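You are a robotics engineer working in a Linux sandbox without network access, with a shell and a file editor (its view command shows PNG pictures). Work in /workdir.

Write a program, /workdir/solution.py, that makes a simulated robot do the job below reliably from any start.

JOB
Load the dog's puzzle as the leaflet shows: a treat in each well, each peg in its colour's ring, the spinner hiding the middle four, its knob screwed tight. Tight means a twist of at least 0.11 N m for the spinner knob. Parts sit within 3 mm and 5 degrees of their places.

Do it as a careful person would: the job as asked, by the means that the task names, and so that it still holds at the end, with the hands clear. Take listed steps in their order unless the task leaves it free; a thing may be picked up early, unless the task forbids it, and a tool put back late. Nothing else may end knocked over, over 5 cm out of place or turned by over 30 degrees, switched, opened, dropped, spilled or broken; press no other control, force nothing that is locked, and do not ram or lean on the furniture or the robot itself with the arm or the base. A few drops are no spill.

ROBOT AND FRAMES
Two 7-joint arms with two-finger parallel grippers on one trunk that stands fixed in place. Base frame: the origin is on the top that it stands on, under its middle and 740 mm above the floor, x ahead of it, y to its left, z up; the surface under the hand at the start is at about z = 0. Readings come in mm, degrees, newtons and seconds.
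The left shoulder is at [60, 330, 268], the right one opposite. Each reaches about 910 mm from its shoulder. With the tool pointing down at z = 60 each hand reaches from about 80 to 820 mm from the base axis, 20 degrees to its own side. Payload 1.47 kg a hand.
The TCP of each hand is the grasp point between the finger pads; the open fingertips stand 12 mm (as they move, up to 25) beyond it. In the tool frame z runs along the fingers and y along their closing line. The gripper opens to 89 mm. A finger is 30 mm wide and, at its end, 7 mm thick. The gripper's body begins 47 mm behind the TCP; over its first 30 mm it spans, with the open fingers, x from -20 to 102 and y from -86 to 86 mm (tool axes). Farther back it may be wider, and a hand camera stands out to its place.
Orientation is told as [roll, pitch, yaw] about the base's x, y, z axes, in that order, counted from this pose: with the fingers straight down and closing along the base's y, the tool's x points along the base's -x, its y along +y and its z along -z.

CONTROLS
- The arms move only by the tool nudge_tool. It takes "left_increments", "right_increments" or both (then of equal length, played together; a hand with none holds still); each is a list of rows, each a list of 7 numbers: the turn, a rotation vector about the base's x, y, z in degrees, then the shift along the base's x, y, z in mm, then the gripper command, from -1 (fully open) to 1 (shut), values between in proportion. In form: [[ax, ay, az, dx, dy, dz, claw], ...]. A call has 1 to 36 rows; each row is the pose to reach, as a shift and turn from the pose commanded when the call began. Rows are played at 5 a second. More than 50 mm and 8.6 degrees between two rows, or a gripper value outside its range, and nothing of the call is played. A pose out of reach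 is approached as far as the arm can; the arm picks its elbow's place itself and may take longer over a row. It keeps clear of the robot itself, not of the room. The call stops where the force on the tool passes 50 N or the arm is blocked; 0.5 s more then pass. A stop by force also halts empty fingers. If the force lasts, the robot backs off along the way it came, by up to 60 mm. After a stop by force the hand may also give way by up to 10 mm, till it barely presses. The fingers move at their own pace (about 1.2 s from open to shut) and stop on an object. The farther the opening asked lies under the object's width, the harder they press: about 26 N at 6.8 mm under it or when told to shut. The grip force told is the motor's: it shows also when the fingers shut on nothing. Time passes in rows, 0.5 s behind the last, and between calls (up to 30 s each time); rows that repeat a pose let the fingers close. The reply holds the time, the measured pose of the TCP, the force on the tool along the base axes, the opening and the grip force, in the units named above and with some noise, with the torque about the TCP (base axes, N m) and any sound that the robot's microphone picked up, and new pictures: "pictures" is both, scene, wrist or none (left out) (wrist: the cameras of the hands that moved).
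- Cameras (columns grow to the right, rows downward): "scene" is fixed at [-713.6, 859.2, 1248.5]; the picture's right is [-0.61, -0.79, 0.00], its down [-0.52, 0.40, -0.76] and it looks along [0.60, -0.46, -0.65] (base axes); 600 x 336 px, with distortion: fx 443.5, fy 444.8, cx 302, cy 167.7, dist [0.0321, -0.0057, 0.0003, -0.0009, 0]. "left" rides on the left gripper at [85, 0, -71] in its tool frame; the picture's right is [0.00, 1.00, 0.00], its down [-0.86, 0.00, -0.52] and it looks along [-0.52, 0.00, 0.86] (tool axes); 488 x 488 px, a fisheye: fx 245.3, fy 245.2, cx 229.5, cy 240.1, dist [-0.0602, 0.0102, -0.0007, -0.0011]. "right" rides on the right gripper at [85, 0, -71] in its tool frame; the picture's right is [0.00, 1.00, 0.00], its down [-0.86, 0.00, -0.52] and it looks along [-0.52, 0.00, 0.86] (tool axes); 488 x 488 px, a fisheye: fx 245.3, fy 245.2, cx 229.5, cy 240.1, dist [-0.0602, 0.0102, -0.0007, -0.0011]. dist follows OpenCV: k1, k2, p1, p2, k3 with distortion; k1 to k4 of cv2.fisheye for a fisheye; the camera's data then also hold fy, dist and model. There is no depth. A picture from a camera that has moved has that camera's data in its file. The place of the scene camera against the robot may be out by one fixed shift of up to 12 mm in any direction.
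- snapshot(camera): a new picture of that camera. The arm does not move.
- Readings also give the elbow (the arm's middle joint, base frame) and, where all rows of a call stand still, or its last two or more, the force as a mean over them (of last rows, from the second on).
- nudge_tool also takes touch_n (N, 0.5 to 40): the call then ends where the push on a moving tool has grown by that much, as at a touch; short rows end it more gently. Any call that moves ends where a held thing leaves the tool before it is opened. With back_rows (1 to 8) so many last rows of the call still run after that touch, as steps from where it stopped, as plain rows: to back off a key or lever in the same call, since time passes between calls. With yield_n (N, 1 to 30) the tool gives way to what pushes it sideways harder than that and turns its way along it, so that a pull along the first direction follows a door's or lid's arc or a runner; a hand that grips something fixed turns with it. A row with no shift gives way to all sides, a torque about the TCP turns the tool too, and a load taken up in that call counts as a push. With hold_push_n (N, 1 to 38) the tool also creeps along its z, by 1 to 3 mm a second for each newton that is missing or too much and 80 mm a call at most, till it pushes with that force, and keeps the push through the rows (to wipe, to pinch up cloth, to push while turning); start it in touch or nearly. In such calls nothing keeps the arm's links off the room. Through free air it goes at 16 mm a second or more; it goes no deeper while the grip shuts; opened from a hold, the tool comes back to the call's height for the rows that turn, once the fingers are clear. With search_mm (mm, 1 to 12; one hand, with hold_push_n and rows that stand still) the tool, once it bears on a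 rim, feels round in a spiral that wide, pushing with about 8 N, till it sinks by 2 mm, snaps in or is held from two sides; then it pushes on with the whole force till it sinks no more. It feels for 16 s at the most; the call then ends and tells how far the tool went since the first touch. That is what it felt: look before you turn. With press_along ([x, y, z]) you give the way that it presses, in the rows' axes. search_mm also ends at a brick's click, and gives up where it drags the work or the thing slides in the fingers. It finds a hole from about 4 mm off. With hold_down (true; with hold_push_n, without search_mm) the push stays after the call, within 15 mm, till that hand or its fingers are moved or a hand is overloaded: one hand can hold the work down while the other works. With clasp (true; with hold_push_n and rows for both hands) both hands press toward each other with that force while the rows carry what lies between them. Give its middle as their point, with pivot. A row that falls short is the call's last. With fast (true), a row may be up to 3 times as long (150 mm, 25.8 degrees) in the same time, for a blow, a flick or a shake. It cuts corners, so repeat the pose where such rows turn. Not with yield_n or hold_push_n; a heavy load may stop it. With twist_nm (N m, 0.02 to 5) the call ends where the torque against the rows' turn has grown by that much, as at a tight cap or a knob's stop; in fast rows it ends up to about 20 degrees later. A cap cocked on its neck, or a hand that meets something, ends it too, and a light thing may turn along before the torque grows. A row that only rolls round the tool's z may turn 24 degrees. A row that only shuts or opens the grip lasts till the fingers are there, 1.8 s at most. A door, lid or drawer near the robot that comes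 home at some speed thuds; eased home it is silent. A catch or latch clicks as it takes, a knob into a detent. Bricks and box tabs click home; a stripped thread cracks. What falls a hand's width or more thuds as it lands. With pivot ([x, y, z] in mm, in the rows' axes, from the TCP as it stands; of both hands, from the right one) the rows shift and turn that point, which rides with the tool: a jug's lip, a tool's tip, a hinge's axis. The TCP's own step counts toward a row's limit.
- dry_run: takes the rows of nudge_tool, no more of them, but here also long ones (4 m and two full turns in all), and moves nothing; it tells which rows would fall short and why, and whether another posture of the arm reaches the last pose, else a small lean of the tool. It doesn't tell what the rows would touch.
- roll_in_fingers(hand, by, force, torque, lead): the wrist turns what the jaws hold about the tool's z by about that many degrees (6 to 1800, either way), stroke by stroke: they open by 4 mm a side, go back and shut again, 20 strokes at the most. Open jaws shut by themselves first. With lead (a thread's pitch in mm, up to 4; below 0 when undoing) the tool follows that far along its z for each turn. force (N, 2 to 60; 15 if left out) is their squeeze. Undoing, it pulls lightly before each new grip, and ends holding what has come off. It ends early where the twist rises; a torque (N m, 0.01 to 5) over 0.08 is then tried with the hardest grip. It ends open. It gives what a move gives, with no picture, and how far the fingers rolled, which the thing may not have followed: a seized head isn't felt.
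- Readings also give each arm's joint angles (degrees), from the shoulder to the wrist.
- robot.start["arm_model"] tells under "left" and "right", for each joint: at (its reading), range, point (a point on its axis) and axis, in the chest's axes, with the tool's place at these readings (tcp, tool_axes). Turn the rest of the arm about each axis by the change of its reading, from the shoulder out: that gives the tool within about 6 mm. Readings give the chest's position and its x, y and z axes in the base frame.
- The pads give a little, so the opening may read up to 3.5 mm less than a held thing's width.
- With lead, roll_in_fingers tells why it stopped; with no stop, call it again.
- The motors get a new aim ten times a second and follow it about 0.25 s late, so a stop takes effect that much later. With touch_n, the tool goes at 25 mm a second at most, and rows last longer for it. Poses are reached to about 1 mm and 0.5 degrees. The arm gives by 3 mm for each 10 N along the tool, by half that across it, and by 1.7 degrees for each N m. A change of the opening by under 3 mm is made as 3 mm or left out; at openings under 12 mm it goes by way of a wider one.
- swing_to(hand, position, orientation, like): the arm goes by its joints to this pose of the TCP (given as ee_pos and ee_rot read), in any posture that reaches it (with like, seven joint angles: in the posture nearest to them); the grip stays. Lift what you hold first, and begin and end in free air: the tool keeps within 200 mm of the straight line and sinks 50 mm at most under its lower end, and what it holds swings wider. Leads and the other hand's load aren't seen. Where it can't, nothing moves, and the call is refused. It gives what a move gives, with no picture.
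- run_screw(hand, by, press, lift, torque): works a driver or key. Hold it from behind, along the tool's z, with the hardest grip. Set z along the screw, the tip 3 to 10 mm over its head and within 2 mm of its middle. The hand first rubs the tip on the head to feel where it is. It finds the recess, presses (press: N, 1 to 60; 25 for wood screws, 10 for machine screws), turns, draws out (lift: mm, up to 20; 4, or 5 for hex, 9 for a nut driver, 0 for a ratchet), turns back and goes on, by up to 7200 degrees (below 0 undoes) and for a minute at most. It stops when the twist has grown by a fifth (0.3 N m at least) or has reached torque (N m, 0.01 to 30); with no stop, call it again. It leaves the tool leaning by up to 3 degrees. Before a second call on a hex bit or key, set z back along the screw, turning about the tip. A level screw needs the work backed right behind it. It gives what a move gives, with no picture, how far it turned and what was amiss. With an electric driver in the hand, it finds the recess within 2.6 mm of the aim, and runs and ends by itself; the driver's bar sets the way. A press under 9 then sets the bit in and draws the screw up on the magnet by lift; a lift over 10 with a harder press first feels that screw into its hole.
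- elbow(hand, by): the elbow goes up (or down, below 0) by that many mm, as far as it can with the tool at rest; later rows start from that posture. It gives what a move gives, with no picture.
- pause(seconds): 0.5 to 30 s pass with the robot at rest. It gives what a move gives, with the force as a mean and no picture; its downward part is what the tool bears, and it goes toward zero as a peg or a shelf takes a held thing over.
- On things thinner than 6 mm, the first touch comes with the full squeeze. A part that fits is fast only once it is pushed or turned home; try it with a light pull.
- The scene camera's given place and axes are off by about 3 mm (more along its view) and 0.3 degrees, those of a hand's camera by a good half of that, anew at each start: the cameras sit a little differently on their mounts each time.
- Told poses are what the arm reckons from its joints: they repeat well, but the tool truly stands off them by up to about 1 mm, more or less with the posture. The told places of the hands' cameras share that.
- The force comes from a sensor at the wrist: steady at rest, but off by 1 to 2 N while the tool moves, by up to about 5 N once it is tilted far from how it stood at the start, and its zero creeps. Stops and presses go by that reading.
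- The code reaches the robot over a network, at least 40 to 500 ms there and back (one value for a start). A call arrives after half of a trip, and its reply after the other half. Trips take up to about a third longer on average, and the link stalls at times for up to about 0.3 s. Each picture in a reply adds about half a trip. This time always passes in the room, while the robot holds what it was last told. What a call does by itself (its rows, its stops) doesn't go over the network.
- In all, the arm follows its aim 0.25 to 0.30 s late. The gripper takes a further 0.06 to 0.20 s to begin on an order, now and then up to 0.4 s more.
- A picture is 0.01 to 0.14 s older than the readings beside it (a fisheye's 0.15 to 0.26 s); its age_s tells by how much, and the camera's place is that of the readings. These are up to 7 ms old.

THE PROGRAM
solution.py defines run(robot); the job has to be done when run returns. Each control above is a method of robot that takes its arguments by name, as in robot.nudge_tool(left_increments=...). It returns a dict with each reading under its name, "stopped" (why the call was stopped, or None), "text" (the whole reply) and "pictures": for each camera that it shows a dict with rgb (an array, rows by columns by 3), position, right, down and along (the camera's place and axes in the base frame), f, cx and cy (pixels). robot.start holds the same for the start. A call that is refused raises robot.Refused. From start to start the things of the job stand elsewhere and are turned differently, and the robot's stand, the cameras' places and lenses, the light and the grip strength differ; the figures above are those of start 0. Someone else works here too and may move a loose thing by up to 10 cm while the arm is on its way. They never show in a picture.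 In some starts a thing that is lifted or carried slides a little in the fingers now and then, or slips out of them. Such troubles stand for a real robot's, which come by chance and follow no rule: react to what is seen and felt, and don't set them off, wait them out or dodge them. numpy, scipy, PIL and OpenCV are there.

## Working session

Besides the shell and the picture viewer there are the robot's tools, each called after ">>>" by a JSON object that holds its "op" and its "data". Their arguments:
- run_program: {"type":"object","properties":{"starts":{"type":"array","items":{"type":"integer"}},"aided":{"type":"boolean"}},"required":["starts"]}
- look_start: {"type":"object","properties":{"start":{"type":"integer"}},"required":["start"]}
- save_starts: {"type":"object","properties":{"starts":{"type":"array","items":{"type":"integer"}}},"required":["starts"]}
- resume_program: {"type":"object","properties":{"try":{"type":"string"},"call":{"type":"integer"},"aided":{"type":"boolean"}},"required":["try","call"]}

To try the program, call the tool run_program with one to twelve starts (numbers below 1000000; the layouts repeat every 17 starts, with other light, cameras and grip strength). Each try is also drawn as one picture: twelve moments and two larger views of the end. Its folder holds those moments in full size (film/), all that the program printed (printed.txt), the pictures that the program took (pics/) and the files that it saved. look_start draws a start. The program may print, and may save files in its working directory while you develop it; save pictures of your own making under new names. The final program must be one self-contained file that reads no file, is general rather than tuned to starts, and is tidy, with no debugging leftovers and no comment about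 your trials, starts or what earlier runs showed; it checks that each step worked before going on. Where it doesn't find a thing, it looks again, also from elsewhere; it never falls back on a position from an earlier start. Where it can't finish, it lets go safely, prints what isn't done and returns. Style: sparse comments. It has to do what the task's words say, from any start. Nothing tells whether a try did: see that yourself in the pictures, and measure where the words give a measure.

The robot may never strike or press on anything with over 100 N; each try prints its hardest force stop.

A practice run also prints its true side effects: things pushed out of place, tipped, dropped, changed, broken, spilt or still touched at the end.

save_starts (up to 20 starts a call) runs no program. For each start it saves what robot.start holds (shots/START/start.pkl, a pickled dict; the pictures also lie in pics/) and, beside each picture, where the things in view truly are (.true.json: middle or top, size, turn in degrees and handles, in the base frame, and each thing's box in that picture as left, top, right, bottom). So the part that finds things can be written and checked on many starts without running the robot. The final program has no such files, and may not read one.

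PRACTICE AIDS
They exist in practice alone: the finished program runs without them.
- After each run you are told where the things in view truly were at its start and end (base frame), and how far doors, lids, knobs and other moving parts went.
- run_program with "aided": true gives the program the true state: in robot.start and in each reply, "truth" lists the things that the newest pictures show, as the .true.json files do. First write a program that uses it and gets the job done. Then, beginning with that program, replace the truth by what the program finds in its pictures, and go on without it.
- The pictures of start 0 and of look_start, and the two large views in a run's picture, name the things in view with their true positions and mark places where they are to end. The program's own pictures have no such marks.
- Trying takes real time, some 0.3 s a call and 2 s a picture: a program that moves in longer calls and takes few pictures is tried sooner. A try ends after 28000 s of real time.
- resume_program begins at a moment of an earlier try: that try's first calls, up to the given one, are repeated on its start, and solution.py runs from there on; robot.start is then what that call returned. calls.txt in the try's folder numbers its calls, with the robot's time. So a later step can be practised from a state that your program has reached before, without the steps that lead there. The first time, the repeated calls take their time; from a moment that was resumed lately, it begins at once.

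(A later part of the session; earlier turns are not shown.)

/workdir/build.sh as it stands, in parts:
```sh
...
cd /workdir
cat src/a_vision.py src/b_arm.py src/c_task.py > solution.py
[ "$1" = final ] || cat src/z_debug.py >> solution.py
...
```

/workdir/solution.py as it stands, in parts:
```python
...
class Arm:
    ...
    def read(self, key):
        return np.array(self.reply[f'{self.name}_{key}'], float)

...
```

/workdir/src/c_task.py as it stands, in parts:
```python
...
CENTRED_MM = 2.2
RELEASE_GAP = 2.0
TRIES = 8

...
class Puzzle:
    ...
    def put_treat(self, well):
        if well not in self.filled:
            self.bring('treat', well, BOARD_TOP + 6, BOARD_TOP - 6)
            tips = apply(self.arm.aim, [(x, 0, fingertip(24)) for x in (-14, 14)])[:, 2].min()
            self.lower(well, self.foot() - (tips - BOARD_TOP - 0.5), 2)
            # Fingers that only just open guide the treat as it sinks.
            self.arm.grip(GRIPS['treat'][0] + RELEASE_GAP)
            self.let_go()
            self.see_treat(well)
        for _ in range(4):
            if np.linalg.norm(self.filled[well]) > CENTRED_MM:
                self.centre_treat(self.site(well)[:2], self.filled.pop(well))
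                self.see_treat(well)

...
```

```bash
cd /workdir && python3 - <<'E'
p='src/c_task.py'
s=open(p).read()
s=s.replace("RELEASE_GAP = 2.0\n","").replace("GRIPS['treat'][0] + RELEASE_GAP","GRIPS['treat'][0] + 1")
open(p,'w').write(s)
E
./build.sh && grep -n "RELEASE" solution.py; cat src/a_vision.py | sed -n 1,300p
```

```text
"""Loads the dog puzzle in the leaflet's order: middle treats, spinner, knob, corner treats, pegs."""
import itertools

import cv2
import numpy as np
from scipy.spatial.transform import Rotation

# Lengths are in mm and angles in degrees. A pose is a 4 x 4 matrix; a part's origin is the middle of its foot.
BOARD_HALF = np.array([155.0, 95.0])
BOARD_TOP, LEDGE, PIT_FLOOR, POST_SHOULDER, POST_TOP = 36.0, 26.0, 7.0, 65.0, 77.0
TRAY_FLOOR = 4.0
SIGNS = np.array([(1, 1), (-1, 1), (-1, -1), (1, -1)])
MIDDLE_WELLS = SIGNS * 32.9
CORNER_WELLS = SIGNS * np.array([113.0, 52.0])
WELLS = np.vstack([MIDDLE_WELLS, CORNER_WELLS])
COLOURS = ('blue', 'green', 'yellow', 'red')
TABLE_RGB = np.array([112.0, 118.0, 126.0])
TOOL_DOWN = np.diag([-1.0, 1.0, -1.0])


def turn(axes, angles):
    return Rotation.from_euler(axes, angles, degrees=True).as_matrix()


def pose_of(position, rotation=np.eye(3)):
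    pose = np.eye(4)
    pose[:3, :3], pose[:3, 3] = rotation, position
    return pose


def upright(xy, z, yaw=0.0):
    return pose_of([xy[0], xy[1], z], turn('z', yaw))


def apply(pose, points):
    return np.asarray(points, float) @ pose[:3, :3].T + pose[:3, 3]


def yaw_of(pose):
    return np.degrees(np.arctan2(pose[1, 0], pose[0, 0]))


def lean_of(pose):
    return np.degrees(np.arccos(np.clip(pose[2, 2], -1, 1)))


def heading(angle):
    return np.stack([np.cos(np.radians(angle)), np.sin(np.radians(angle))], -1)


def wrap(angle, period=360.0):
    return (angle + period / 2) % period - period / 2


def apart(a, b):
    return float(np.hypot(a[0] - b[0], a[1] - b[1]))


def circle(radius, z, centre=(0, 0), n=48):
    return np.c_[centre + radius * heading(np.arange(n) * 360 / n), np.full(n, float(z))]


def lathe(profile, centre=(0, 0), n=48):
    return np.vstack([circle(r, z, centre, n) for r, z in profile])


def fingertip(opening):
    """How far the fingertips stand beyond the TCP; they swing on links."""
    return np.sqrt(55.0 ** 2 - (opening / 2 - 9.0) ** 2) - 30.0


class View:
    """A white-balanced picture of a hand camera, with colour masks."""

    def __init__(self, picture, mount, tool, opening):
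        u, _, vt = np.linalg.svd(np.array([picture['right'], picture['down'], picture['along']], float))
        self.axes, self.told_eye = u @ vt, np.array(picture['position'], float)
        self.focal = np.array([picture['f'], picture['fy']])
        self.middle = np.array([picture['cx'], picture['cy']])
        self.dist = np.array(picture['dist'], float)
        self.tool, self.opening = tool, opening
        self.set_mount(mount)
        rgb = cv2.GaussianBlur(picture['rgb'].astype(np.float32), (0, 0), 0.7)
        self.clear = self._clear_of_gripper(rgb.shape[:2])
        self.rgb = rgb * (TABLE_RGB / self._table_colour(rgb)).astype(np.float32)
        self.hue, self.sat, self.val = cv2.split(cv2.cvtColor(self.rgb, cv2.COLOR_RGB2HSV))
        self.hue = wrap(self.hue - 150) + 150
        # Where red is overexposed, only the ratio of green to blue tells wood from orange.
        self.burnt = (rgb[..., 0] > 246) * self.rgb[..., 1] / (self.rgb[..., 2] + 1)
        self.masks = {}

    def set_mount(self, mount):
        self.eye = self.told_eye + mount[:3] @ self.axes
        self.frame = Rotation.from_rotvec(mount[3:], degrees=True).as_matrix().T @ self.axes

    def _bend(self, angle):
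        a2, k = angle * angle, self.dist
        return angle * (1 + a2 * (k[0] + a2 * (k[1] + a2 * (k[2] + a2 * k[3]))))

    def project(self, points):
        q = (np.asarray(points, float) - self.eye) @ self.frame.T
        r = np.hypot(q[..., 0], q[..., 1]) + 1e-9
        return q[..., :2] * (self._bend(np.minimum(np.arctan2(r, q[..., 2]), 1.4)) / r)[..., None] * self.focal + self.middle

    def on_level(self, pixel, z):
        q = (np.asarray(pixel, float) - self.middle) / self.focal
        r = np.linalg.norm(q) + 1e-9
        angles = np.linspace(0, 1.4, 400)
        angle = np.interp(r, self._bend(angles), angles)
        ray = np.r_[q / r * np.sin(angle), np.cos(angle)] @ self.frame
        return self.eye + ray * (z - self.eye[2]) / min(ray[2], -1e-3)

    def _clear_of_gripper(self, size):
        rows, cols = np.indices(size)
        radius = np.hypot(cols - size[1] / 2, rows - size[0] / 2)
        clear = ((radius < 236) & (rows > 2) & (rows < self.middle[1] + 128)).astype(np.uint8)
        inner, tip = self.opening / 2 - 1.0, fingertip(self.opening)
        for side in (-1, 1):
            for block in ([(15.5, inner, inner + 10, tip + 1), (17, inner, inner + 16, tip - 40)],
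                          [(19, inner + 4, inner + 26, tip - 28), (20, inner, inner + 46, -47)]):
                corners = [(sx * x, side * y, z) for x, y0, y1, z in block for y in (y0, y1) for sx in (-1, 1)]
                hull = cv2.convexHull(self.project(apply(self.tool, corners)).round().astype(np.int32))
                cv2.fillConvexPoly(clear, hull, 0)
        return clear.astype(np.float32)

    def _table_colour(self, rgb):
        x, y = np.meshgrid(np.arange(90, 540, 8.0), np.arange(-450, 450, 8.0) + self.eye[1] * 0.7)
        pixels = self.project(np.stack([x, y, 0 * x], -1))
        colours = self.sample(rgb, pixels)[self.sample(self.clear, pixels) > 0.99]
        red, green, blue = colours.T
        grey = colours[(red < 1.18 * blue) & (red > 0.62 * blue) & (abs(2 * green - red - blue) < 0.2 * green) & (green > 45)]
        if len(grey) < 20:
            return TABLE_RGB
        return np.median(grey[grey[:, 1] <= np.percentile(grey[:, 1], 85)], 0)

    @staticmethod
    def sample(image, pixels):
        grid = pixels.astype(np.float32).reshape(-1, pixels.shape[-2], 2)
        values = cv2.remap(image, grid[..., 0], grid[..., 1], cv2.INTER_LINEAR, borderValue=0)
        return values.reshape(pixels.shape[:-1] + image.shape[2:])

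    def mask(self, name):
        if name not in self.masks:
            self.masks[name] = self._classify(name).astype(np.float32)
        return self.masks[name]

    def _classify(self, name):
        def band(hue, sat, val=(35, 999)):
            return np.logical_and.reduce([(c > lo) & (c < hi) for c, (lo, hi) in
                                          ((self.hue, hue), (self.sat, sat), (self.val, val))])
        if name == 'wood':
            woody = band((24, 38), (0.28, 0.59), (100, 999)) & (self.burnt == 0) | (self.burnt > 1.2) & (self.burnt < 1.56)
            return woody & (self.val > 0.72 * (np.percentile(self.val[woody], 65) if woody.any() else 0))
        if name == 'orange':
            return band((12, 28), (0.58, 2)) | band((14, 25), (0.5, 2), (130, 999)) | (self.burnt > 1.56) & (self.hue < 47)
        if name == 'table':
            return (self.rgb[..., 2] > 0.93 * self.rgb[..., 0]) & (self.sat < 0.3) & (self.val > 45)
        if name == 'bare':
            return (self.mask('table') > 0) & (self.val < 150)
        if name == 'dark':
            return ((self.sat < 0.36) | (self.val < 45)) & (self.val < 135)
        return band(*{'red': ((-20, 15), (0.4, 2)), 'yellow': ((36.5, 60), (0.5, 2)),
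                      'green': ((75, 160), (0.24, 2)), 'blue': ((195, 235), (0.38, 2)),
                      'filling': ((-20, 22), (0.27, 0.75), (30, 185)), 'biscuit': ((-20, 44), (0.33, 2), (25, 999))}[name])

    def share(self, name, points):
        """The share of the visible points that has this colour, and the share that is visible."""
        pixels = self.project(points)
        seen = self.sample(self.clear, pixels) > 0.99
        return (float(self.sample(self.mask(name), pixels)[seen].mean()) if seen.any() else 0.0), float(seen.mean())

    def blobs(self, name, least=12, thinnest=2):
        mask = cv2.morphologyEx((self.mask(name) * self.clear).astype(np.uint8), cv2.MORPH_OPEN, np.ones((thinnest, thinnest)))
        n, labels, stats, centres = cv2.connectedComponentsWithStats(mask, connectivity=4)
        return [(centres[i], labels == i) for i in range(1, n) if stats[i, cv2.CC_STAT_AREA] >= least]

    def cover(self, things, grow=0):
        """The pixels that these (shape, pose) pairs take up."""
        mask = np.zeros(self.clear.shape, np.uint8)
        for shape, pose in things:
            for lump in shape.lumps:
                hull = cv2.convexHull((self.project(apply(pose, lump)) * 16).round().astype(np.int32))
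                cv2.fillConvexPoly(mask, hull, 1, shift=4)
        return cv2.dilate(mask, np.ones((2 * grow + 1,) * 2, np.uint8)) if grow else mask


class Shape:
    """Convex lumps whose outline has one colour, and flat marks: (points, colour, whether it lies inside)."""

    def __init__(self, lumps=(), colour=None, marks=()):
        self.lumps, self.colour, self.marks = lumps, colour, marks
        self.height = max([lump[:, 2].max() for lump in lumps], default=0.0)

    def levels(self, pose):
        """The heights of its lowest and its highest point."""
        heights = apply(pose, np.vstack(self.lumps))[:, 2]
        return heights.min(), heights.max()

    def contours(self, view, pose):
        """Yields model points on visible edges, with their outward normals in the picture."""
        pixels = [view.project(apply(pose, lump)).astype(np.float32) for lump in self.lumps]
        orders = [cv2.convexHull(p, returnPoints=False).ravel() for p in pixels]
        for i, (lump, order) in enumerate(zip(self.lumps, orders)):
            loop = self._even(view, pose, lump[order])
            at, normals = self._normals(view, pose, loop)
            free = np.ones(len(loop), bool)
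            for j in set(range(len(orders))) - {i}:
                hull = pixels[j][orders[j]]
                free &= [cv2.pointPolygonTest(hull, (float(x), float(y)), False) < 0 for x, y in at + 1.5 * normals]
            yield loop[free], normals[free], self.colour, True
        for loop, colour, inside in self.marks:
            sight = (view.eye - apply(pose, loop[0])) @ pose[:3, 2] * np.sign(loop[0, 2] - self.height / 2)
            if sight > 0.33 * np.linalg.norm(view.eye - pose[:3, 3]) or not self.lumps:
                yield loop, self._normals(view, pose, loop)[1], colour, inside

    @staticmethod
    def _even(view, pose, loop):
        loop = np.vstack([loop, loop[:1]])
        run = np.r_[0, np.cumsum(np.linalg.norm(np.diff(view.project(apply(pose, loop)), axis=0), axis=1))]
        steps = np.linspace(0, run[-1], int(np.clip(run[-1] / 3, 16, 80)), endpoint=False)
        return np.stack([np.interp(steps, run, column) for column in loop.T], 1)

    @staticmethod
    def _normals(view, pose, loop):
        at = view.project(apply(pose, loop))
        along = np.roll(at, -1, 0) - np.roll(at, 1, 0)
        normals = np.stack([along[:, 1], -along[:, 0]], 1) / (np.linalg.norm(along, axis=1, keepdims=True) + 1e-9)
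        return at, normals * np.sign(np.sum(normals * (at - at.mean(0))))


def board_shape(middle_open):
    corners = SIGNS * BOARD_HALF
    outline = np.vstack([np.linspace(a, b, 30, endpoint=False) for a, b in zip(corners, np.roll(corners, -1, 0))])
    marks = [(np.c_[outline, np.full(len(outline), BOARD_TOP)], 'wood', True)]
    marks += [(circle(31.75, BOARD_TOP, c, 60), 'wood', False) for c in CORNER_WELLS]
    marks += [(circle(22.25, BOARD_TOP, c), 'wood', False) for c in MIDDLE_WELLS if middle_open]
    return Shape(marks=marks)


PEG_LUMPS = [lathe([(22, 0), (22.8, 1.2), (22.8, 15), (20, 18)]), lathe([(10.5, 18), (10.5, 34)]),
             lathe([(10.5, 32), (14.8, 36), (14.8, 47), (11, 51)])]
SHAPES = {colour: Shape(PEG_LUMPS, colour) for colour in COLOURS}
SHAPES['treat'] = Shape([lathe([(11, 0), (13, 2), (13, 13.5), (11, 16)])], 'biscuit',
                        [(circle(7.1, z, n=32), 'filling', True) for z in (0, 16)])
SHAPES['spinner'] = Shape([lathe([(26, 0), (26, 7.4)], c) for c in MIDDLE_WELLS] +
                          [lathe([(28, 0), (28, 7.4)]), lathe([(15.8, 6), (15.8, 26.5), (14.5, 27.5)])], 'orange')
SHAPES['knob'] = Shape([lathe([(14.3, 0), (14.3, 18)])] +
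                       [lathe([(4.2, 1.8), (4.2, 16.4)], 12.4 * heading(45 * k), 16) for k in range(8)], 'dark')
SYMMETRY = {'spinner': 90, 'knob': 45}
# The height of each part's middle, and the leans from which the search for a fallen one starts.
STRAY_GUESSES = {'treat': (8, (0, 45, 90)), 'knob': (9, (0, 45, 90)), 'spinner': (7, (0, 25, 50)),
                 **{colour: (21, (0, 35, 70, 105, 140)) for colour in COLOURS}}
POST = Shape([lathe([(6, BOARD_TOP), (6, POST_SHOULDER), (4, POST_TOP)], n=12)])


def find_edges(view, shape, pose, reach, hidden):
    """Model points, the edge pixel found near each, its normal, and how many points were in sight."""
    steps = np.arange(-reach - 2.5, reach + 2.6, 0.5)
    found, sought = [(np.zeros((0, 3)), np.zeros((0, 2)), np.zeros((0, 2)))], 0
    for points, normals, colour, inside in shape.contours(view, pose):
        if not len(points):
            continue
        at = view.project(apply(pose, points))
        line = at[:, None] + steps[None, :, None] * normals[:, None]
        rgb, mask = view.sample(view.rgb, line), view.sample(view.mask(colour), line)
        clear = view.sample(view.clear * (1 - hidden), line) > 0.99
        slope = np.linalg.norm(rgb[:, 6:-4] - rgb[:, 4:-6], axis=-1)
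        slope = cv2.GaussianBlur(slope, (5, 1), 1.0)
        near, far = (mask[:, :-10], mask[:, 10:]) if inside else (mask[:, 10:], mask[:, :-10])
        if colour == 'dark':
            # The knob is as grey as the table, but its rim is darker than whatever lies beyond.
            shade = view.sample(view.val, line)
            far = 1.2 - np.clip(8 * (1 - shade[:, 3:-7] / (shade[:, 8:-2] + 1)), 0, 1.2)
        score = slope * (0.05 + near) * (1.2 - far) * (clear[:, :-10] & clear[:, 10:])
        rows, best = np.arange(len(at)), score.argmax(1)
        good = score[rows, best] > 2.0
        for _ in range(3):
            best = np.clip(best, 1, slope.shape[1] - 2)
            best = best + np.stack([slope[rows, best + d] for d in (-1, 0, 1)]).argmax(0) - 1
        good &= (best > 0) & (best < slope.shape[1] - 1)
        best = np.clip(best, 1, slope.shape[1] - 2)
        a, b, c = (slope[rows, best + d] for d in (-1, 0, 1))
        shift = steps[best + 5] + 0.5 * np.clip((a - c) / (2 * np.minimum(a - 2 * b + c, -1e-6)), -1, 1)
        sight = clear[:, len(steps) // 2 - 5] & clear[:, len(steps) // 2 + 5]
        good &= sight
        sought += int(sight.sum())
        found.append((points[good], (at + shift[:, None] * normals)[good], normals[good]))
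    return *(np.vstack(part) for part in zip(*found)), sought


def edge_misses(view, pose, edges):
    return np.sum((view.project(apply(pose, edges[0])) - edges[1]) * edges[2], axis=1)


def solve(misses, x, spread, scale, weights=1.0):
    """Robust least squares; each unknown is drawn toward zero according to its spread."""
    for _ in range(4):
        r = misses(x)
        jacobian = np.stack([(misses(x + 1e-3 * e) - r) / 1e-3 for e in np.eye(len(x))], 1)
        weighted = jacobian.T * (weights / (1 + (r / scale) ** 2))
```

>>> {"op": "run_program", "data": {"starts": [43,44,45,46,47,48,49,50,51,52,53,54]}}

```text
start 43: the program ran to its end; ended at 567 s after 324 calls; force stops 0; side effects: none; picture: runs/028_start43/film.png
truly, at the start (base frame, mm): dog puzzle board middle [333.0, -16.0, 39.0], turned -95.0 degrees; dog treat middle [317.0, 446.0, 12.0], turned -115.0 degrees; dog treat middle [290.0, 397.0, 12.0], turned -115.0 degrees; dog treat middle [270.0, 343.0, 12.0], turned -115.0 degrees; dog treat middle [241.0, 291.0, 12.0], turned -115.0 degrees; dog treat middle [369.0, 420.0, 12.0], turned -115.0 degrees; dog treat middle [343.0, 371.0, 12.0], turned -115.0 degrees; dog treat middle [322.0, 320.0, 12.0], turned -115.0 degrees; dog treat middle [295.0, 268.0, 12.0], turned -115.0 degrees; puzzle peg middle [422.0, -257.0, 26.0], turned -172.0 degrees; puzzle peg middle [252.0, -238.0, 26.0], turned 44.0 degrees; puzzle peg middle [320.0, -406.0, 26.0], turned -54.0 degrees; puzzle peg middle [504.0, -160.0, 26.0], turned -132.0 degrees; clover spinner middle [536.0, 376.0, 14.0], turned 177.0 degrees; spinner knob middle [528.0, -296.0, 10.0], turned 5.0 degrees; leaflet middle [666.0, -43.0, 133.0], turned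 -88.0 degrees
truly, at the end (base frame, mm): dog puzzle board middle [333.0, -16.0, 39.0], turned -95.0 degrees; dog treat middle [271.0, -124.0, 16.0], turned 72.0 degrees; dog treat middle [395.0, 91.0, 16.0], turned 106.0 degrees; dog treat middle [293.0, 102.0, 16.0], turned -141.0 degrees; puzzle peg middle [375.0, -133.0, 52.0], turned 136.0 degrees; puzzle peg middle [272.0, -124.0, 52.0], turned 132.0 degrees; clover spinner middle [333.0, -15.0, 50.0], turned 85.0 degrees; spinner knob middle [333.0, -16.0, 75.0], turned 77.0 degrees; treat tin middle [306.0, 357.0, 5.0], turned -115.0 degrees; dog lead middle [695.0, 476.0, 11.0], turned -75.0 degrees; can of pet food middle [705.0, -555.0, 55.0], turned -115.0 degrees
#324 The puzzle is loaded.

start 44: the program ran to its end; ended at 764 s after 380 calls; force stops 0; side effects: none; picture: runs/028_start44/film.png
truly, at the start (base frame, mm): dog puzzle board middle [340.0, 35.0, 39.0], turned -90.0 degrees; dog treat middle [288.0, 420.0, 12.0], turned -88.0 degrees; dog treat middle [286.0, 364.0, 12.0], turned -88.0 degrees; dog treat middle [292.0, 307.0, 12.0], turned -88.0 degrees; dog treat middle [290.0, 247.0, 12.0], turned -88.0 degrees; dog treat middle [346.0, 420.0, 12.0], turned -88.0 degrees; dog treat middle [345.0, 365.0, 12.0], turned -88.0 degrees; dog treat middle [349.0, 309.0, 12.0], turned -88.0 degrees; dog treat middle [349.0, 251.0, 12.0], turned -88.0 degrees; puzzle peg middle [152.0, 0.0, 26.0], turned -46.0 degrees; puzzle peg middle [328.0, -184.0, 26.0], turned -9.0 degrees; puzzle peg middle [507.0, 55.0, 26.0], turned -38.0 degrees; clover spinner middle [510.0, 316.0, 14.0], turned -85.0 degrees; spinner knob middle [511.0, -97.0, 10.0], turned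 38.0 degrees; leaflet middle [674.0, -78.0, 133.0], turned -89.0 degrees; treat tin middle [318.0, 335.0, 5.0], turned -88.0 degrees
truly, at the end (base frame, mm): dog puzzle board middle [340.0, 35.0, 39.0], turned -90.0 degrees; puzzle peg middle [392.0, 148.0, 52.0], turned 0.0 degrees; puzzle peg middle [392.0, -78.0, 52.0], turned 138.0 degrees; puzzle peg middle [287.0, 148.0, 52.0], turned -125.0 degrees; puzzle peg middle [288.0, -78.0, 52.0], turned 73.0 degrees; clover spinner middle [340.0, 35.0, 50.0], turned -90.0 degrees; spinner knob middle [340.0, 35.0, 75.0], turned -149.0 degrees; treat tin middle [318.0, 335.0, 5.0], turned -88.0 degrees; can of pet food middle [705.0, -505.0, 55.0], turned -115.0 degrees
#380 The puzzle is loaded.

start 45: the program ran to its end; ended at 741 s after 349 calls; force stops 0; side effects: none; picture: runs/028_start45/film.png
truly, at the start (base frame, mm): dog puzzle board middle [345.0, -256.0, 39.0], turned -91.0 degrees; dog treat middle [134.0, 121.0, 12.0], turned -62.0 degrees; dog treat middle [157.0, 71.0, 12.0], turned -62.0 degrees; dog treat middle [188.0, 22.0, 12.0], turned -62.0 degrees; dog treat middle [213.0, -32.0, 12.0], turned -62.0 degrees; dog treat middle [186.0, 147.0, 12.0], turned -62.0 degrees; dog treat middle [209.0, 97.0, 12.0], turned -62.0 degrees; dog treat middle [238.0, 50.0, 12.0], turned -62.0 degrees; dog treat middle [263.0, -2.0, 12.0], turned -62.0 degrees; puzzle peg middle [426.0, -542.0, 26.0], turned -6.0 degrees; puzzle peg middle [310.0, -481.0, 26.0], turned -131.0 degrees; puzzle peg middle [164.0, -261.0, 26.0], turned -141.0 degrees; puzzle peg middle [514.0, -233.0, 26.0], turned 37.0 degrees; clover spinner middle [540.0, 54.0, 14.0], turned -179.0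 degrees; spinner knob middle [539.0, -369.0, 10.0], turned 145.0 degrees; treat tin middle [199.0, 59.0, 5.0], turned -62.0 degrees
truly, at the end (base frame, mm): dog puzzle board middle [345.0, -256.0, 39.0], turned -91.0 degrees; dog treat middle [295.0, -142.0, 16.0], turned -108.0 degrees; dog treat middle [396.0, -369.0, 16.0], turned -20.0 degrees; dog treat middle [379.0, -224.0, 16.0], turned 172.0 degrees; dog treat middle [313.0, -288.0, 16.0], turned -155.0 degrees; dog treat middle [399.0, -144.0, 16.0], turned -51.0 degrees; dog treat middle [292.0, -367.0, 16.0], turned -143.0 degrees; dog treat middle [314.0, -223.0, 16.0], turned 148.0 degrees; dog treat middle [378.0, -289.0, 16.0], turned -58.0 degrees; puzzle peg middle [398.0, -144.0, 52.0], turned -147.0 degrees; puzzle peg middle [395.0, -370.0, 52.0], turned 35.0 degrees; puzzle peg middle [295.0, -143.0, 52.0], turned 129.0 degrees; puzzle peg middle [291.0, -369.0, 52.0], turned -45.0 degrees; clover spinner middle [345.0, -255.0, 50.0], turned 180.0 degrees; spinner knob middle [345.0, -256.0, 75.0], turned -41.0 degrees; juicer auger middle [395.0, 695.0, 38.0], turned -90.0 degrees
#39 not where it was
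#349 The puzzle is loaded.

start 46: the program ran to its end; ended at 669 s after 369 calls; force stops 0; side effects: none; picture: runs/028_start46/film.png
truly, at the start (base frame, mm): dog puzzle board middle [290.0, 35.0, 39.0], turned -90.0 degrees; dog treat middle [169.0, 481.0, 12.0], turned -76.0 degrees; dog treat middle [179.0, 426.0, 12.0], turned -76.0 degrees; dog treat middle [196.0, 371.0, 12.0], turned -76.0 degrees; dog treat middle [207.0, 312.0, 12.0], turned -76.0 degrees; dog treat middle [225.0, 493.0, 12.0], turned -76.0 degrees; dog treat middle [236.0, 439.0, 12.0], turned -76.0 degrees; dog treat middle [252.0, 386.0, 12.0], turned -76.0 degrees; dog treat middle [264.0, 329.0, 12.0], turned -76.0 degrees; puzzle peg middle [305.0, -197.0, 26.0], turned 96.0 degrees; puzzle peg middle [328.0, -321.0, 26.0], turned 162.0 degrees; puzzle peg middle [87.0, -109.0, 26.0], turned -99.0 degrees; puzzle peg middle [457.0, -45.0, 26.0], turned 173.0 degrees; clover spinner middle [429.0, 332.0, 14.0], turned -117.0 degrees; spinner knob middle [116.0, -8.0, 10.0], turned -120.0 degrees; leaflet middle [634.0, 35.0, 133.0], turned -90.0 degrees
truly, at the end (base frame, mm): dog puzzle board middle [290.0, 36.0, 39.0], turned -90.0 degrees; dog treat middle [342.0, 149.0, 16.0], turned -172.0 degrees; puzzle peg middle [342.0, 149.0, 52.0], turned -173.0 degrees; puzzle peg middle [342.0, -78.0, 52.0], turned 142.0 degrees; puzzle peg middle [238.0, 149.0, 52.0], turned 142.0 degrees; puzzle peg middle [238.0, -77.0, 52.0], turned -91.0 degrees; clover spinner middle [290.0, 36.0, 50.0], turned 180.0 degrees; spinner knob middle [290.0, 36.0, 75.0], turned -25.0 degrees; treat tin middle [216.0, 404.0, 5.0], turned -76.0 degrees;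 can of pet food middle [655.0, -505.0, 55.0], turned -115.0 degrees; dog lead middle [645.0, 526.0, 11.0], turned -75.0 degrees; can of pet food middle [685.0, -395.0, 55.0], turned -80.0 degrees
#369 The puzzle is loaded.

start 47: the program ran to its end; ended at 780 s after 400 calls; force stops 0; side effects: none; picture: runs/028_start47/film.png
truly, at the start (base frame, mm): dog puzzle board middle [275.0, -14.0, 39.0], turned -93.0 degrees; dog treat middle [214.0, 414.0, 12.0], turned -81.0 degrees; dog treat middle [218.0, 359.0, 12.0], turned -81.0 degrees; dog treat middle [231.0, 302.0, 12.0], turned -81.0 degrees; dog treat middle [236.0, 243.0, 12.0], turned -81.0 degrees; dog treat middle [271.0, 421.0, 12.0], turned -81.0 degrees; dog treat middle [276.0, 366.0, 12.0], turned -81.0 degrees; dog treat middle [287.0, 312.0, 12.0], turned -81.0 degrees; dog treat middle [294.0, 254.0, 12.0], turned -81.0 degrees; puzzle peg middle [300.0, -352.0, 26.0], turned 140.0 degrees; puzzle peg middle [143.0, -223.0, 26.0], turned 21.0 degrees; puzzle peg middle [487.0, -87.0, 26.0], turned -72.0 degrees; puzzle peg middle [486.0, 10.0, 26.0], turned 176.0 degrees; clover spinner middle [493.0, 381.0, 14.0], turned 73.0 degrees; spinner knob middle [422.0, -243.0, 10.0], turned 24.0 degrees; fruit hopper middle [260.0, 975.0, 23.0], turned -90.0 degrees
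truly, at the end (base frame, mm): dog puzzle board middle [275.0, -14.0, 39.0], turned -93.0 degrees; dog treat middle [332.0, 96.0, 16.0], turned -176.0 degrees; puzzle peg middle [333.0, 97.0, 52.0], turned -156.0 degrees; puzzle peg middle [321.0, -129.0, 52.0], turned 72.0 degrees; puzzle peg middle [229.0, 102.0, 52.0], turned -107.0 degrees; puzzle peg middle [217.0, -125.0, 52.0], turned -78.0 degrees; clover spinner middle [274.0, -14.0, 50.0], turned -3.0 degrees; spinner knob middle [275.0, -14.0, 75.0], turned 83.0 degrees; treat tin middle [253.0, 334.0, 5.0], turned -81.0 degrees; can of pet food middle [705.0, -505.0, 55.0], turned -115.0 degrees
#283 it is not in the fingers
#400 The puzzle is loaded.

start 48: the program ran to its end; ended at 772 s after 377 calls; force stops 0; side effects: none; picture: runs/028_start48/film.png
truly, at the start (base frame, mm): dog puzzle board middle [313.0, 28.0, 39.0], turned -17.0 degrees; dog treat middle [249.0, 465.0, 12.0], turned -101.0 degrees; dog treat middle [235.0, 412.0, 12.0], turned -101.0 degrees; dog treat middle [228.0, 354.0, 12.0], turned -101.0 degrees; dog treat middle [213.0, 297.0, 12.0], turned -101.0 degrees; dog treat middle [306.0, 452.0, 12.0], turned -101.0 degrees; dog treat middle [292.0, 399.0, 12.0], turned -101.0 degrees; dog treat middle [284.0, 344.0, 12.0], turned -101.0 degrees; dog treat middle [271.0, 288.0, 12.0], turned -101.0 degrees; puzzle peg middle [457.0, -228.0, 26.0], turned -85.0 degrees; puzzle peg middle [180.0, -193.0, 26.0], turned -146.0 degrees; puzzle peg middle [305.0, -248.0, 26.0], turned -153.0 degrees; puzzle peg middle [88.0, -235.0, 26.0], turned 124.0 degrees; clover spinner middle [461.0, 405.0, 14.0], turned 114.0 degrees; spinner knob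 middle [282.0, -394.0, 10.0], turned 95.0 degrees; leaflet middle [632.0, -52.0, 133.0], turned -85.0 degrees
truly, at the end (base frame, mm): dog puzzle board middle [312.0, 28.0, 39.0], turned -17.0 degrees; dog treat middle [436.0, 44.0, 16.0], turned 88.0 degrees; dog treat middle [189.0, 11.0, 16.0], turned -113.0 degrees; dog treat middle [220.0, 111.0, 16.0], turned -166.0 degrees; dog treat middle [403.0, -55.0, 16.0], turned 98.0 degrees; puzzle peg middle [220.0, 111.0, 52.0], turned 101.0 degrees; puzzle peg middle [435.0, 44.0, 52.0], turned 7.0 degrees; puzzle peg middle [188.0, 12.0, 52.0], turned 128.0 degrees; puzzle peg middle [404.0, -54.0, 52.0], turned 160.0 degrees; clover spinner middle [312.0, 28.0, 50.0], turned 73.0 degrees; spinner knob middle [312.0, 28.0, 75.0], turned 172.0 degrees; treat tin middle [259.0, 376.0, 5.0], turned -101.0 degrees; can of pet food middle [705.0, -505.0, 55.0], turned -115.0 degrees
#377 The puzzle is loaded.

start 49: the program ran to its end; ended at 680 s after 365 calls; force stops 0; side effects: none; picture: runs/028_start49/film.png
truly, at the start (base frame, mm): dog puzzle board middle [386.0, 58.0, 39.0], turned -14.0 degrees; dog treat middle [267.0, 443.0, 12.0], turned -110.0 degrees; dog treat middle [245.0, 392.0, 12.0], turned -110.0 degrees; dog treat middle [229.0, 336.0, 12.0], turned -110.0 degrees; dog treat middle [206.0, 282.0, 12.0], turned -110.0 degrees; dog treat middle [321.0, 422.0, 12.0], turned -110.0 degrees; dog treat middle [300.0, 371.0, 12.0], turned -110.0 degrees; dog treat middle [284.0, 318.0, 12.0], turned -110.0 degrees; dog treat middle [262.0, 264.0, 12.0], turned -110.0 degrees; puzzle peg middle [531.0, -308.0, 26.0], turned 81.0 degrees; puzzle peg middle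 [360.0, -177.0, 26.0], turned -35.0 degrees; puzzle peg middle [444.0, -189.0, 26.0], turned 44.0 degrees; puzzle peg middle [227.0, -234.0, 26.0], turned -60.0 degrees; clover spinner middle [461.0, 280.0, 14.0], turned 17.0 degrees; spinner knob middle [492.0, -119.0, 10.0], turned 62.0 degrees; treat tin middle [264.0, 353.0, 5.0], turned -110.0 degrees
truly, at the end (base frame, mm): dog puzzle board middle [386.0, 58.0, 39.0], turned -14.0 degrees; dog treat middle [289.0, 135.0, 16.0], turned -163.0 degrees; puzzle peg middle [288.0, 136.0, 52.0], turned -97.0 degrees; puzzle peg middle [508.0, 82.0, 52.0], turned 176.0 degrees; puzzle peg middle [264.0, 34.0, 52.0], turned -138.0 degrees; puzzle peg middle [484.0, -19.0, 52.0], turned -45.0 degrees; clover spinner middle [385.0, 58.0, 50.0], turned -14.0 degrees; spinner knob middle [386.0, 58.0, 75.0], turned -114.0 degrees; treat tin middle [264.0, 353.0, 5.0], turned -110.0 degrees; can of pet food middle [705.0, -505.0, 55.0], turned -115.0 degrees
#84 not where it was
#365 The puzzle is loaded.

start 50: the program ran to its end; ended at 749 s after 387 calls; force stops 0; side effects: none; picture: runs/028_start50/film.png
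truly, at the start (base frame, mm): dog puzzle board middle [280.0, 40.0, 39.0], turned 82.0 degrees; dog treat middle [257.0, 456.0, 12.0], turned -113.0 degrees; dog treat middle [232.0, 407.0, 12.0], turned -113.0 degrees; dog treat middle [213.0, 352.0, 12.0], turned -113.0 degrees; dog treat middle [186.0, 299.0, 12.0], turned -113.0 degrees; dog treat middle [310.0, 431.0, 12.0], turned -113.0 degrees; dog treat middle [285.0, 382.0, 12.0], turned -113.0 degrees; dog treat middle [266.0, 330.0, 12.0], turned -113.0 degrees; dog treat middle [241.0, 278.0, 12.0], turned -113.0 degrees; puzzle peg middle [419.0, -420.0, 26.0], turned -78.0 degrees; puzzle peg middle [491.0, -23.0, 26.0], turned -146.0 degrees; puzzle peg middle [461.0, -130.0, 26.0], turned 121.0 degrees; puzzle peg middle [344.0, -392.0, 26.0], turned 40.0 degrees; clover spinner middle [502.0, 360.0, 14.0], turned 120.0 degrees; spinner knob middle [361.0, -287.0, 10.0], turned 151.0 degrees; leaflet middle [656.0, 16.0, 133.0], turned -95.0 degrees
truly, at the end (base frame, mm): dog puzzle board middle [279.0, 40.0, 39.0], turned 82.0 degrees; dog treat middle [348.0, 146.0, 16.0], turned 164.0 degrees; dog treat middle [244.0, 161.0, 16.0], turned -124.0 degrees; dog treat middle [213.0, -65.0, 16.0], turned -38.0 degrees; puzzle peg middle [212.0, -64.0, 52.0], turned 86.0 degrees; puzzle peg middle [244.0, 160.0, 52.0], turned 38.0 degrees; puzzle peg middle [315.0, -80.0, 52.0], turned 69.0 degrees; puzzle peg middle [347.0, 144.0, 52.0], turned 111.0 degrees; clover spinner middle [279.0, 40.0, 50.0], turned 82.0 degrees; spinner knob middle [279.0, 40.0, 75.0], turned -139.0 degrees; treat tin middle [249.0, 366.0, 5.0], turned -113.0 degrees; can of pet food middle [705.0, -505.0, 55.0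], turned -115.0 degrees
#102 not where it was
#387 The puzzle is loaded.

start 51: the program ran to its end; ended at 651 s after 364 calls; force stops 0; side effects: none; picture: runs/028_start51/film.png
truly, at the start (base frame, mm): dog puzzle board middle [252.0, 41.0, 39.0], turned -49.0 degrees; dog treat middle [284.0, 495.0, 12.0], turned -109.0 degrees; dog treat middle [262.0, 444.0, 12.0], turned -109.0 degrees; dog treat middle [247.0, 389.0, 12.0], turned -109.0 degrees; dog treat middle [224.0, 334.0, 12.0], turned -109.0 degrees; dog treat middle [338.0, 474.0, 12.0], turned -109.0 degrees; dog treat middle [317.0, 424.0, 12.0], turned -109.0 degrees; dog treat middle [301.0, 370.0, 12.0], turned -109.0 degrees; dog treat middle [280.0, 316.0, 12.0], turned -109.0 degrees; puzzle peg middle [464.0, -251.0, 26.0], turned 29.0 degrees; puzzle peg middle [452.0, -402.0, 26.0], turned 115.0 degrees; puzzle peg middle [484.0, -85.0, 26.0], turned -34.0 degrees; puzzle peg middle [278.0, -251.0, 26.0], turned 19.0 degrees; clover spinner middle [599.0, 267.0, 14.0], turned -105.0 degrees; spinner knob middle [113.0, -229.0, 10.0], turned 98.0 degrees; leaflet middle [651.0, -55.0, 133.0], turned -84.0 degrees
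truly, at the end (base frame, mm): dog puzzle board middle [252.0, 41.0, 39.0], turned -49.0 degrees; dog treat middle [139.0, 92.0, 16.0], turned -136.0 degrees; dog treat middle [218.0, 161.0, 16.0], turned -178.0 degrees; puzzle peg middle [365.0, -11.0, 52.0], turned 131.0 degrees; puzzle peg middle [287.0, -78.0, 52.0], turned -32.0 degrees; clover spinner middle [252.0, 41.0, 50.0], turned -139.0 degrees; spinner knob middle [252.0, 41.0, 75.0], turned -134.0 degrees; treat tin middle [281.0, 405.0, 5.0], turned -109.0 degrees; can of pet food middle [705.0, -505.0, 55.0], turned -115.0 degrees
#364 The puzzle is loaded.

start 52: the program ran to its end; ended at 764 s after 347 calls; force stops 0; side effects: none; picture: runs/028_start52/film.png
truly, at the start (base frame, mm): dog puzzle board middle [268.0, -50.0, 39.0], turned -104.0 degrees; dog treat middle [178.0, 405.0, 12.0], turned -88.0 degrees; dog treat middle [176.0, 349.0, 12.0], turned -88.0 degrees; dog treat middle [182.0, 292.0, 12.0], turned -88.0 degrees; dog treat middle [180.0, 232.0, 12.0], turned -88.0 degrees; dog treat middle [236.0, 405.0, 12.0], turned -88.0 degrees; dog treat middle [235.0, 350.0, 12.0], turned -88.0 degrees; dog treat middle [239.0, 295.0, 12.0], turned -88.0 degrees; dog treat middle [239.0, 236.0, 12.0], turned -88.0 degrees; puzzle peg middle [212.0, -304.0, 26.0], turned -113.0 degrees; puzzle peg middle [481.0, 39.0, 26.0], turned -64.0 degrees; puzzle peg middle [482.0, -108.0, 26.0], turned -99.0 degrees; puzzle peg middle [471.0, -217.0, 26.0], turned -150.0 degrees; clover spinner middle [407.0, 368.0, 14.0], turned -166.0 degrees; spinner knob middle [339.0, -306.0, 10.0], turned 97.0 degrees; treat tin middle [208.0, 320.0, 5.0], turned -88.0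 degrees
truly, at the end (base frame, mm): dog puzzle board middle [268.0, -50.0, 39.0], turned -104.0 degrees; dog treat middle [247.0, 73.0, 16.0], turned -134.0 degrees; dog treat middle [347.0, 47.0, 16.0], turned 173.0 degrees; puzzle peg middle [346.0, 47.0, 52.0], turned 56.0 degrees; puzzle peg middle [290.0, -172.0, 52.0], turned 109.0 degrees; puzzle peg middle [245.0, 72.0, 52.0], turned 151.0 degrees; puzzle peg middle [189.0, -147.0, 52.0], turned 110.0 degrees; clover spinner middle [268.0, -50.0, 50.0], turned 165.0 degrees; spinner knob middle [268.0, -50.0, 75.0], turned 173.0 degrees; treat tin middle [208.0, 320.0, 5.0], turned -88.0 degrees; can of pet food middle [655.0, -555.0, 55.0], turned -115.0 degrees; dog lead middle [645.0, 476.0, 11.0], turned -75.0 degrees; can of pet food middle [685.0, -445.0, 55.0], turned -80.0 degrees
#110 not where it was
#347 The puzzle is loaded.

start 53: the program ran to its end; ended at 616 s after 355 calls; force stops 0; side effects: none; picture: runs/028_start53/film.png
truly, at the start (base frame, mm): dog puzzle board middle [234.0, -97.0, 39.0], turned 15.0 degrees; dog treat middle [202.0, 306.0, 12.0], turned -82.0 degrees; dog treat middle [205.0, 251.0, 12.0], turned -82.0 degrees; dog treat middle [217.0, 194.0, 12.0], turned -82.0 degrees; dog treat middle [221.0, 135.0, 12.0], turned -82.0 degrees; dog treat middle [259.0, 312.0, 12.0], turned -82.0 degrees; dog treat middle [263.0, 257.0, 12.0], turned -82.0 degrees; dog treat middle [273.0, 203.0, 12.0], turned -82.0 degrees; dog treat middle [279.0, 145.0, 12.0], turned -82.0 degrees; puzzle peg middle [533.0, -415.0, 26.0], turned 173.0 degrees; puzzle peg middle [267.0, -352.0, 26.0], turned -4.0 degrees; puzzle peg middle [450.0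, -321.0, 26.0], turned 91.0 degrees; puzzle peg middle [487.0, -192.0, 26.0], turned -50.0 degrees; clover spinner middle [464.0, 210.0, 14.0], turned -131.0 degrees; spinner knob middle [199.0, -305.0, 10.0], turned 91.0 degrees; treat tin middle [240.0, 225.0, 5.0], turned -82.0 degrees
truly, at the end (base frame, mm): dog puzzle board middle [235.0, -96.0, 39.0], turned 15.0 degrees; dog treat middle [329.0, -16.0, 16.0], turned 172.0 degrees; dog treat middle [139.0, -175.0, 16.0], turned 14.0 degrees; puzzle peg middle [112.0, -75.0, 52.0], turned 168.0 degrees; puzzle peg middle [331.0, -17.0, 52.0], turned -73.0 degrees; puzzle peg middle [139.0, -174.0, 52.0], turned 127.0 degrees; puzzle peg middle [356.0, -118.0, 52.0], turned -125.0 degrees; clover spinner middle [234.0, -97.0, 50.0], turned -165.0 degrees; spinner knob middle [235.0, -96.0, 75.0], turned -173.0 degrees; treat tin middle [240.0, 225.0, 5.0], turned -82.0 degrees; dog lead middle [695.0, 376.0, 11.0], turned -75.0 degrees; fruit hopper middle [260.0, 825.0, 23.0], turned -90.0 degrees
#306 it is not in the fingers
#325 it is not in the fingers
#355 The puzzle is loaded.

start 54: the program ran to its end; ended at 747 s after 361 calls; force stops 0; side effects: none; picture: runs/028_start54/film.png
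truly, at the start (base frame, mm): dog puzzle board middle [270.0, -77.0, 39.0], turned 16.0 degrees; dog treat middle [294.0, 360.0, 12.0], turned -92.0 degrees; dog treat middle [288.0, 305.0, 12.0], turned -92.0 degrees; dog treat middle [289.0, 247.0, 12.0], turned -92.0 degrees; dog treat middle [283.0, 188.0, 12.0], turned -92.0 degrees; dog treat middle [352.0, 356.0, 12.0], turned -92.0 degrees; dog treat middle [346.0, 301.0, 12.0], turned -92.0 degrees; dog treat middle [347.0, 245.0, 12.0], turned -92.0 degrees; dog treat middle [342.0, 187.0, 12.0], turned -92.0 degrees; puzzle peg middle [450.0, -262.0, 26.0], turned 14.0 degrees; puzzle peg middle [526.0, -256.0, 26.0], turned 127.0 degrees; puzzle peg middle [363.0, -270.0, 26.0], turned 96.0 degrees; puzzle peg middle [225.0, -348.0, 26.0], turned 124.0 degrees; clover spinner middle [487.0, 225.0, 14.0], turned -169.0 degrees; spinner knob middle [465.0, -328.0, 10.0], turned -70.0 degrees; treat tin middle [317.0, 273.0, 5.0], turned -92.0 degrees
truly, at the end (base frame, mm): dog puzzle board middle [270.0, -77.0, 39.0], turned 16.0 degrees; dog treat middle [148.0, -58.0, 16.0], turned 127.0 degrees; dog treat middle [363.0, 2.0, 16.0], turned 101.0 degrees; dog treat middle [393.0, -96.0, 16.0], turned 99.0 degrees; puzzle peg middle [146.0, -58.0, 52.0], turned -143.0 degrees; puzzle peg middle [365.0, 4.0, 52.0], turned -85.0 degrees; puzzle peg middle [176.0, -158.0, 52.0], turned 1.0 degrees; puzzle peg middle [392.0, -95.0, 52.0], turned -80.0 degrees; clover spinner middle [270.0, -77.0, 50.0], turned 106.0 degrees; spinner knob middle [270.0, -77.0, 75.0], turned 33.0 degrees; treat tin middle [317.0, 273.0, 5.0], turned -92.0 degrees; dog lead middle [695.0, 426.0, 11.0], turned -75.0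 degrees
#218 the fingers met something
#361 The puzzle is loaded.
```

```bash
cd /workdir && cat dev/seg.sh && dev/seg.sh 028_start54 210 226 190; echo; grep -c centre_treat runs/028_*/log.txt
```

```text
#!/bin/bash
# seg.sh RUN from to [width] : log lines between two call numbers, without the board fits
awk -v a=$2 -v b=$3 '/^#[0-9]+ /{n=substr($1,2)+0} n>=a && n<=b' runs/$1/log.txt | grep -v "refine board\|raise_elbow" | sed 's/<pick<fetch<bring//; s/<put_on//; s/<put_peg//; s/<_work//; s/stopped in row/STOP/' | cut -c1-${4:-170}
#213 t500.0 l travel<approach<hover_over<pick<fetch  p[293.7, 360.5, 144.7] r[0.0, -0.2, 117.1] F[0.5, -0.3, -0.6] T-0.01 w49.6/0.1 J3=141.9 
#215 t501.9 l move<put_treat  p[294.2, 359.1, 90.2] r[0.2, -0.3, 117.1] F[0.0, -0.1, 0.1] T-0.01 w49.6/0.1 J3=134.7 
#216 t505.0 l move<put_treat {'touch_n': 6} p[294.9, 360.1, 57.1] r[0.1, -0.2, 117.0] F[0.3, -0.2, -0.6] T-0.01 w49.6/0.2 J3=101.6 
   fit pick treat [293.78 360.39   4.22] yaw 0.0 lean 0.0 d[-0.62  0.21  0.22] m0.99
   fit pick treat [293.48 360.6    4.  ] yaw -0.0 lean 0.0 d[-0.3   0.21 -0.  ] m1.00
#218 t507.7 l pick<fetch<bring<put_treat {'touch_n': 5} p[293.6, 360.3, 49.1] r[0.1, -0.2, 117.5] F[0.4, -0.4, -0.1] T-0.01 w39.7/0.0 J3=96.1  left hand out of reach, approached as far as th
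Retrying: the fingers met something
#219 t509.4 l grip<let_go<recover  p[293.6, 360.4, 49.1] r[0.1, -0.2, 117.5] F[0.5, -0.2, 0.1] T-0.01 w52.8/0.1 J3=96.1 
#220 t511.1 l move<rise<let_go<recover  p[293.8, 360.0, 145.3] r[-0.1, -0.1, 117.5] F[0.6, 0.0, -0.5] T0.0 w52.8/0.1 J3=121.3 
#222 t516.3 l travel<look_round<examine<recover  p[327.4, 365.2, 144.8] r[0.0, 0.2, 67.4] F[0.5, -0.2, -0.2] T-0.01 w89.0/0.1 J3=133.4 
#224 t522.3 l travel<look_round<examine<recover  p[327.3, 365.0, 144.9] r[0.3, 0.0, -172.5] F[0.2, -0.3, -0.1] T-0.01 w89.0/0.1 J3=141.4 
#226 t528.0 l travel<look_round<examine<recover  p[327.2, 365.2, 144.8] r[-0.2, -0.1, -52.4] F[0.0, -0.3, -0.1] T-0.01 w89.0/0.1 J3=143.7 
   fit examine treat [294.13 360.29   4.  ] yaw 0.0 lean 0.0 d[-0.02  0.05 -0.  ] m0.98
   fit examine treat [287.71 305.46   4.  ] yaw -0.0 lean 0.0 d[ 0.08  0.11 -0.  ] m0.97

runs/028_start43/log.txt:0
runs/028_start44/log.txt:20
runs/028_start45/log.txt:5
runs/028_start46/log.txt:10
runs/028_start47/log.txt:5
runs/028_start48/log.txt:12
runs/028_start49/log.txt:11
runs/028_start50/log.txt:23
runs/028_start51/log.txt:0
runs/028_start52/log.txt:5
runs/028_start53/log.txt:0
runs/028_start54/log.txt:0
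```

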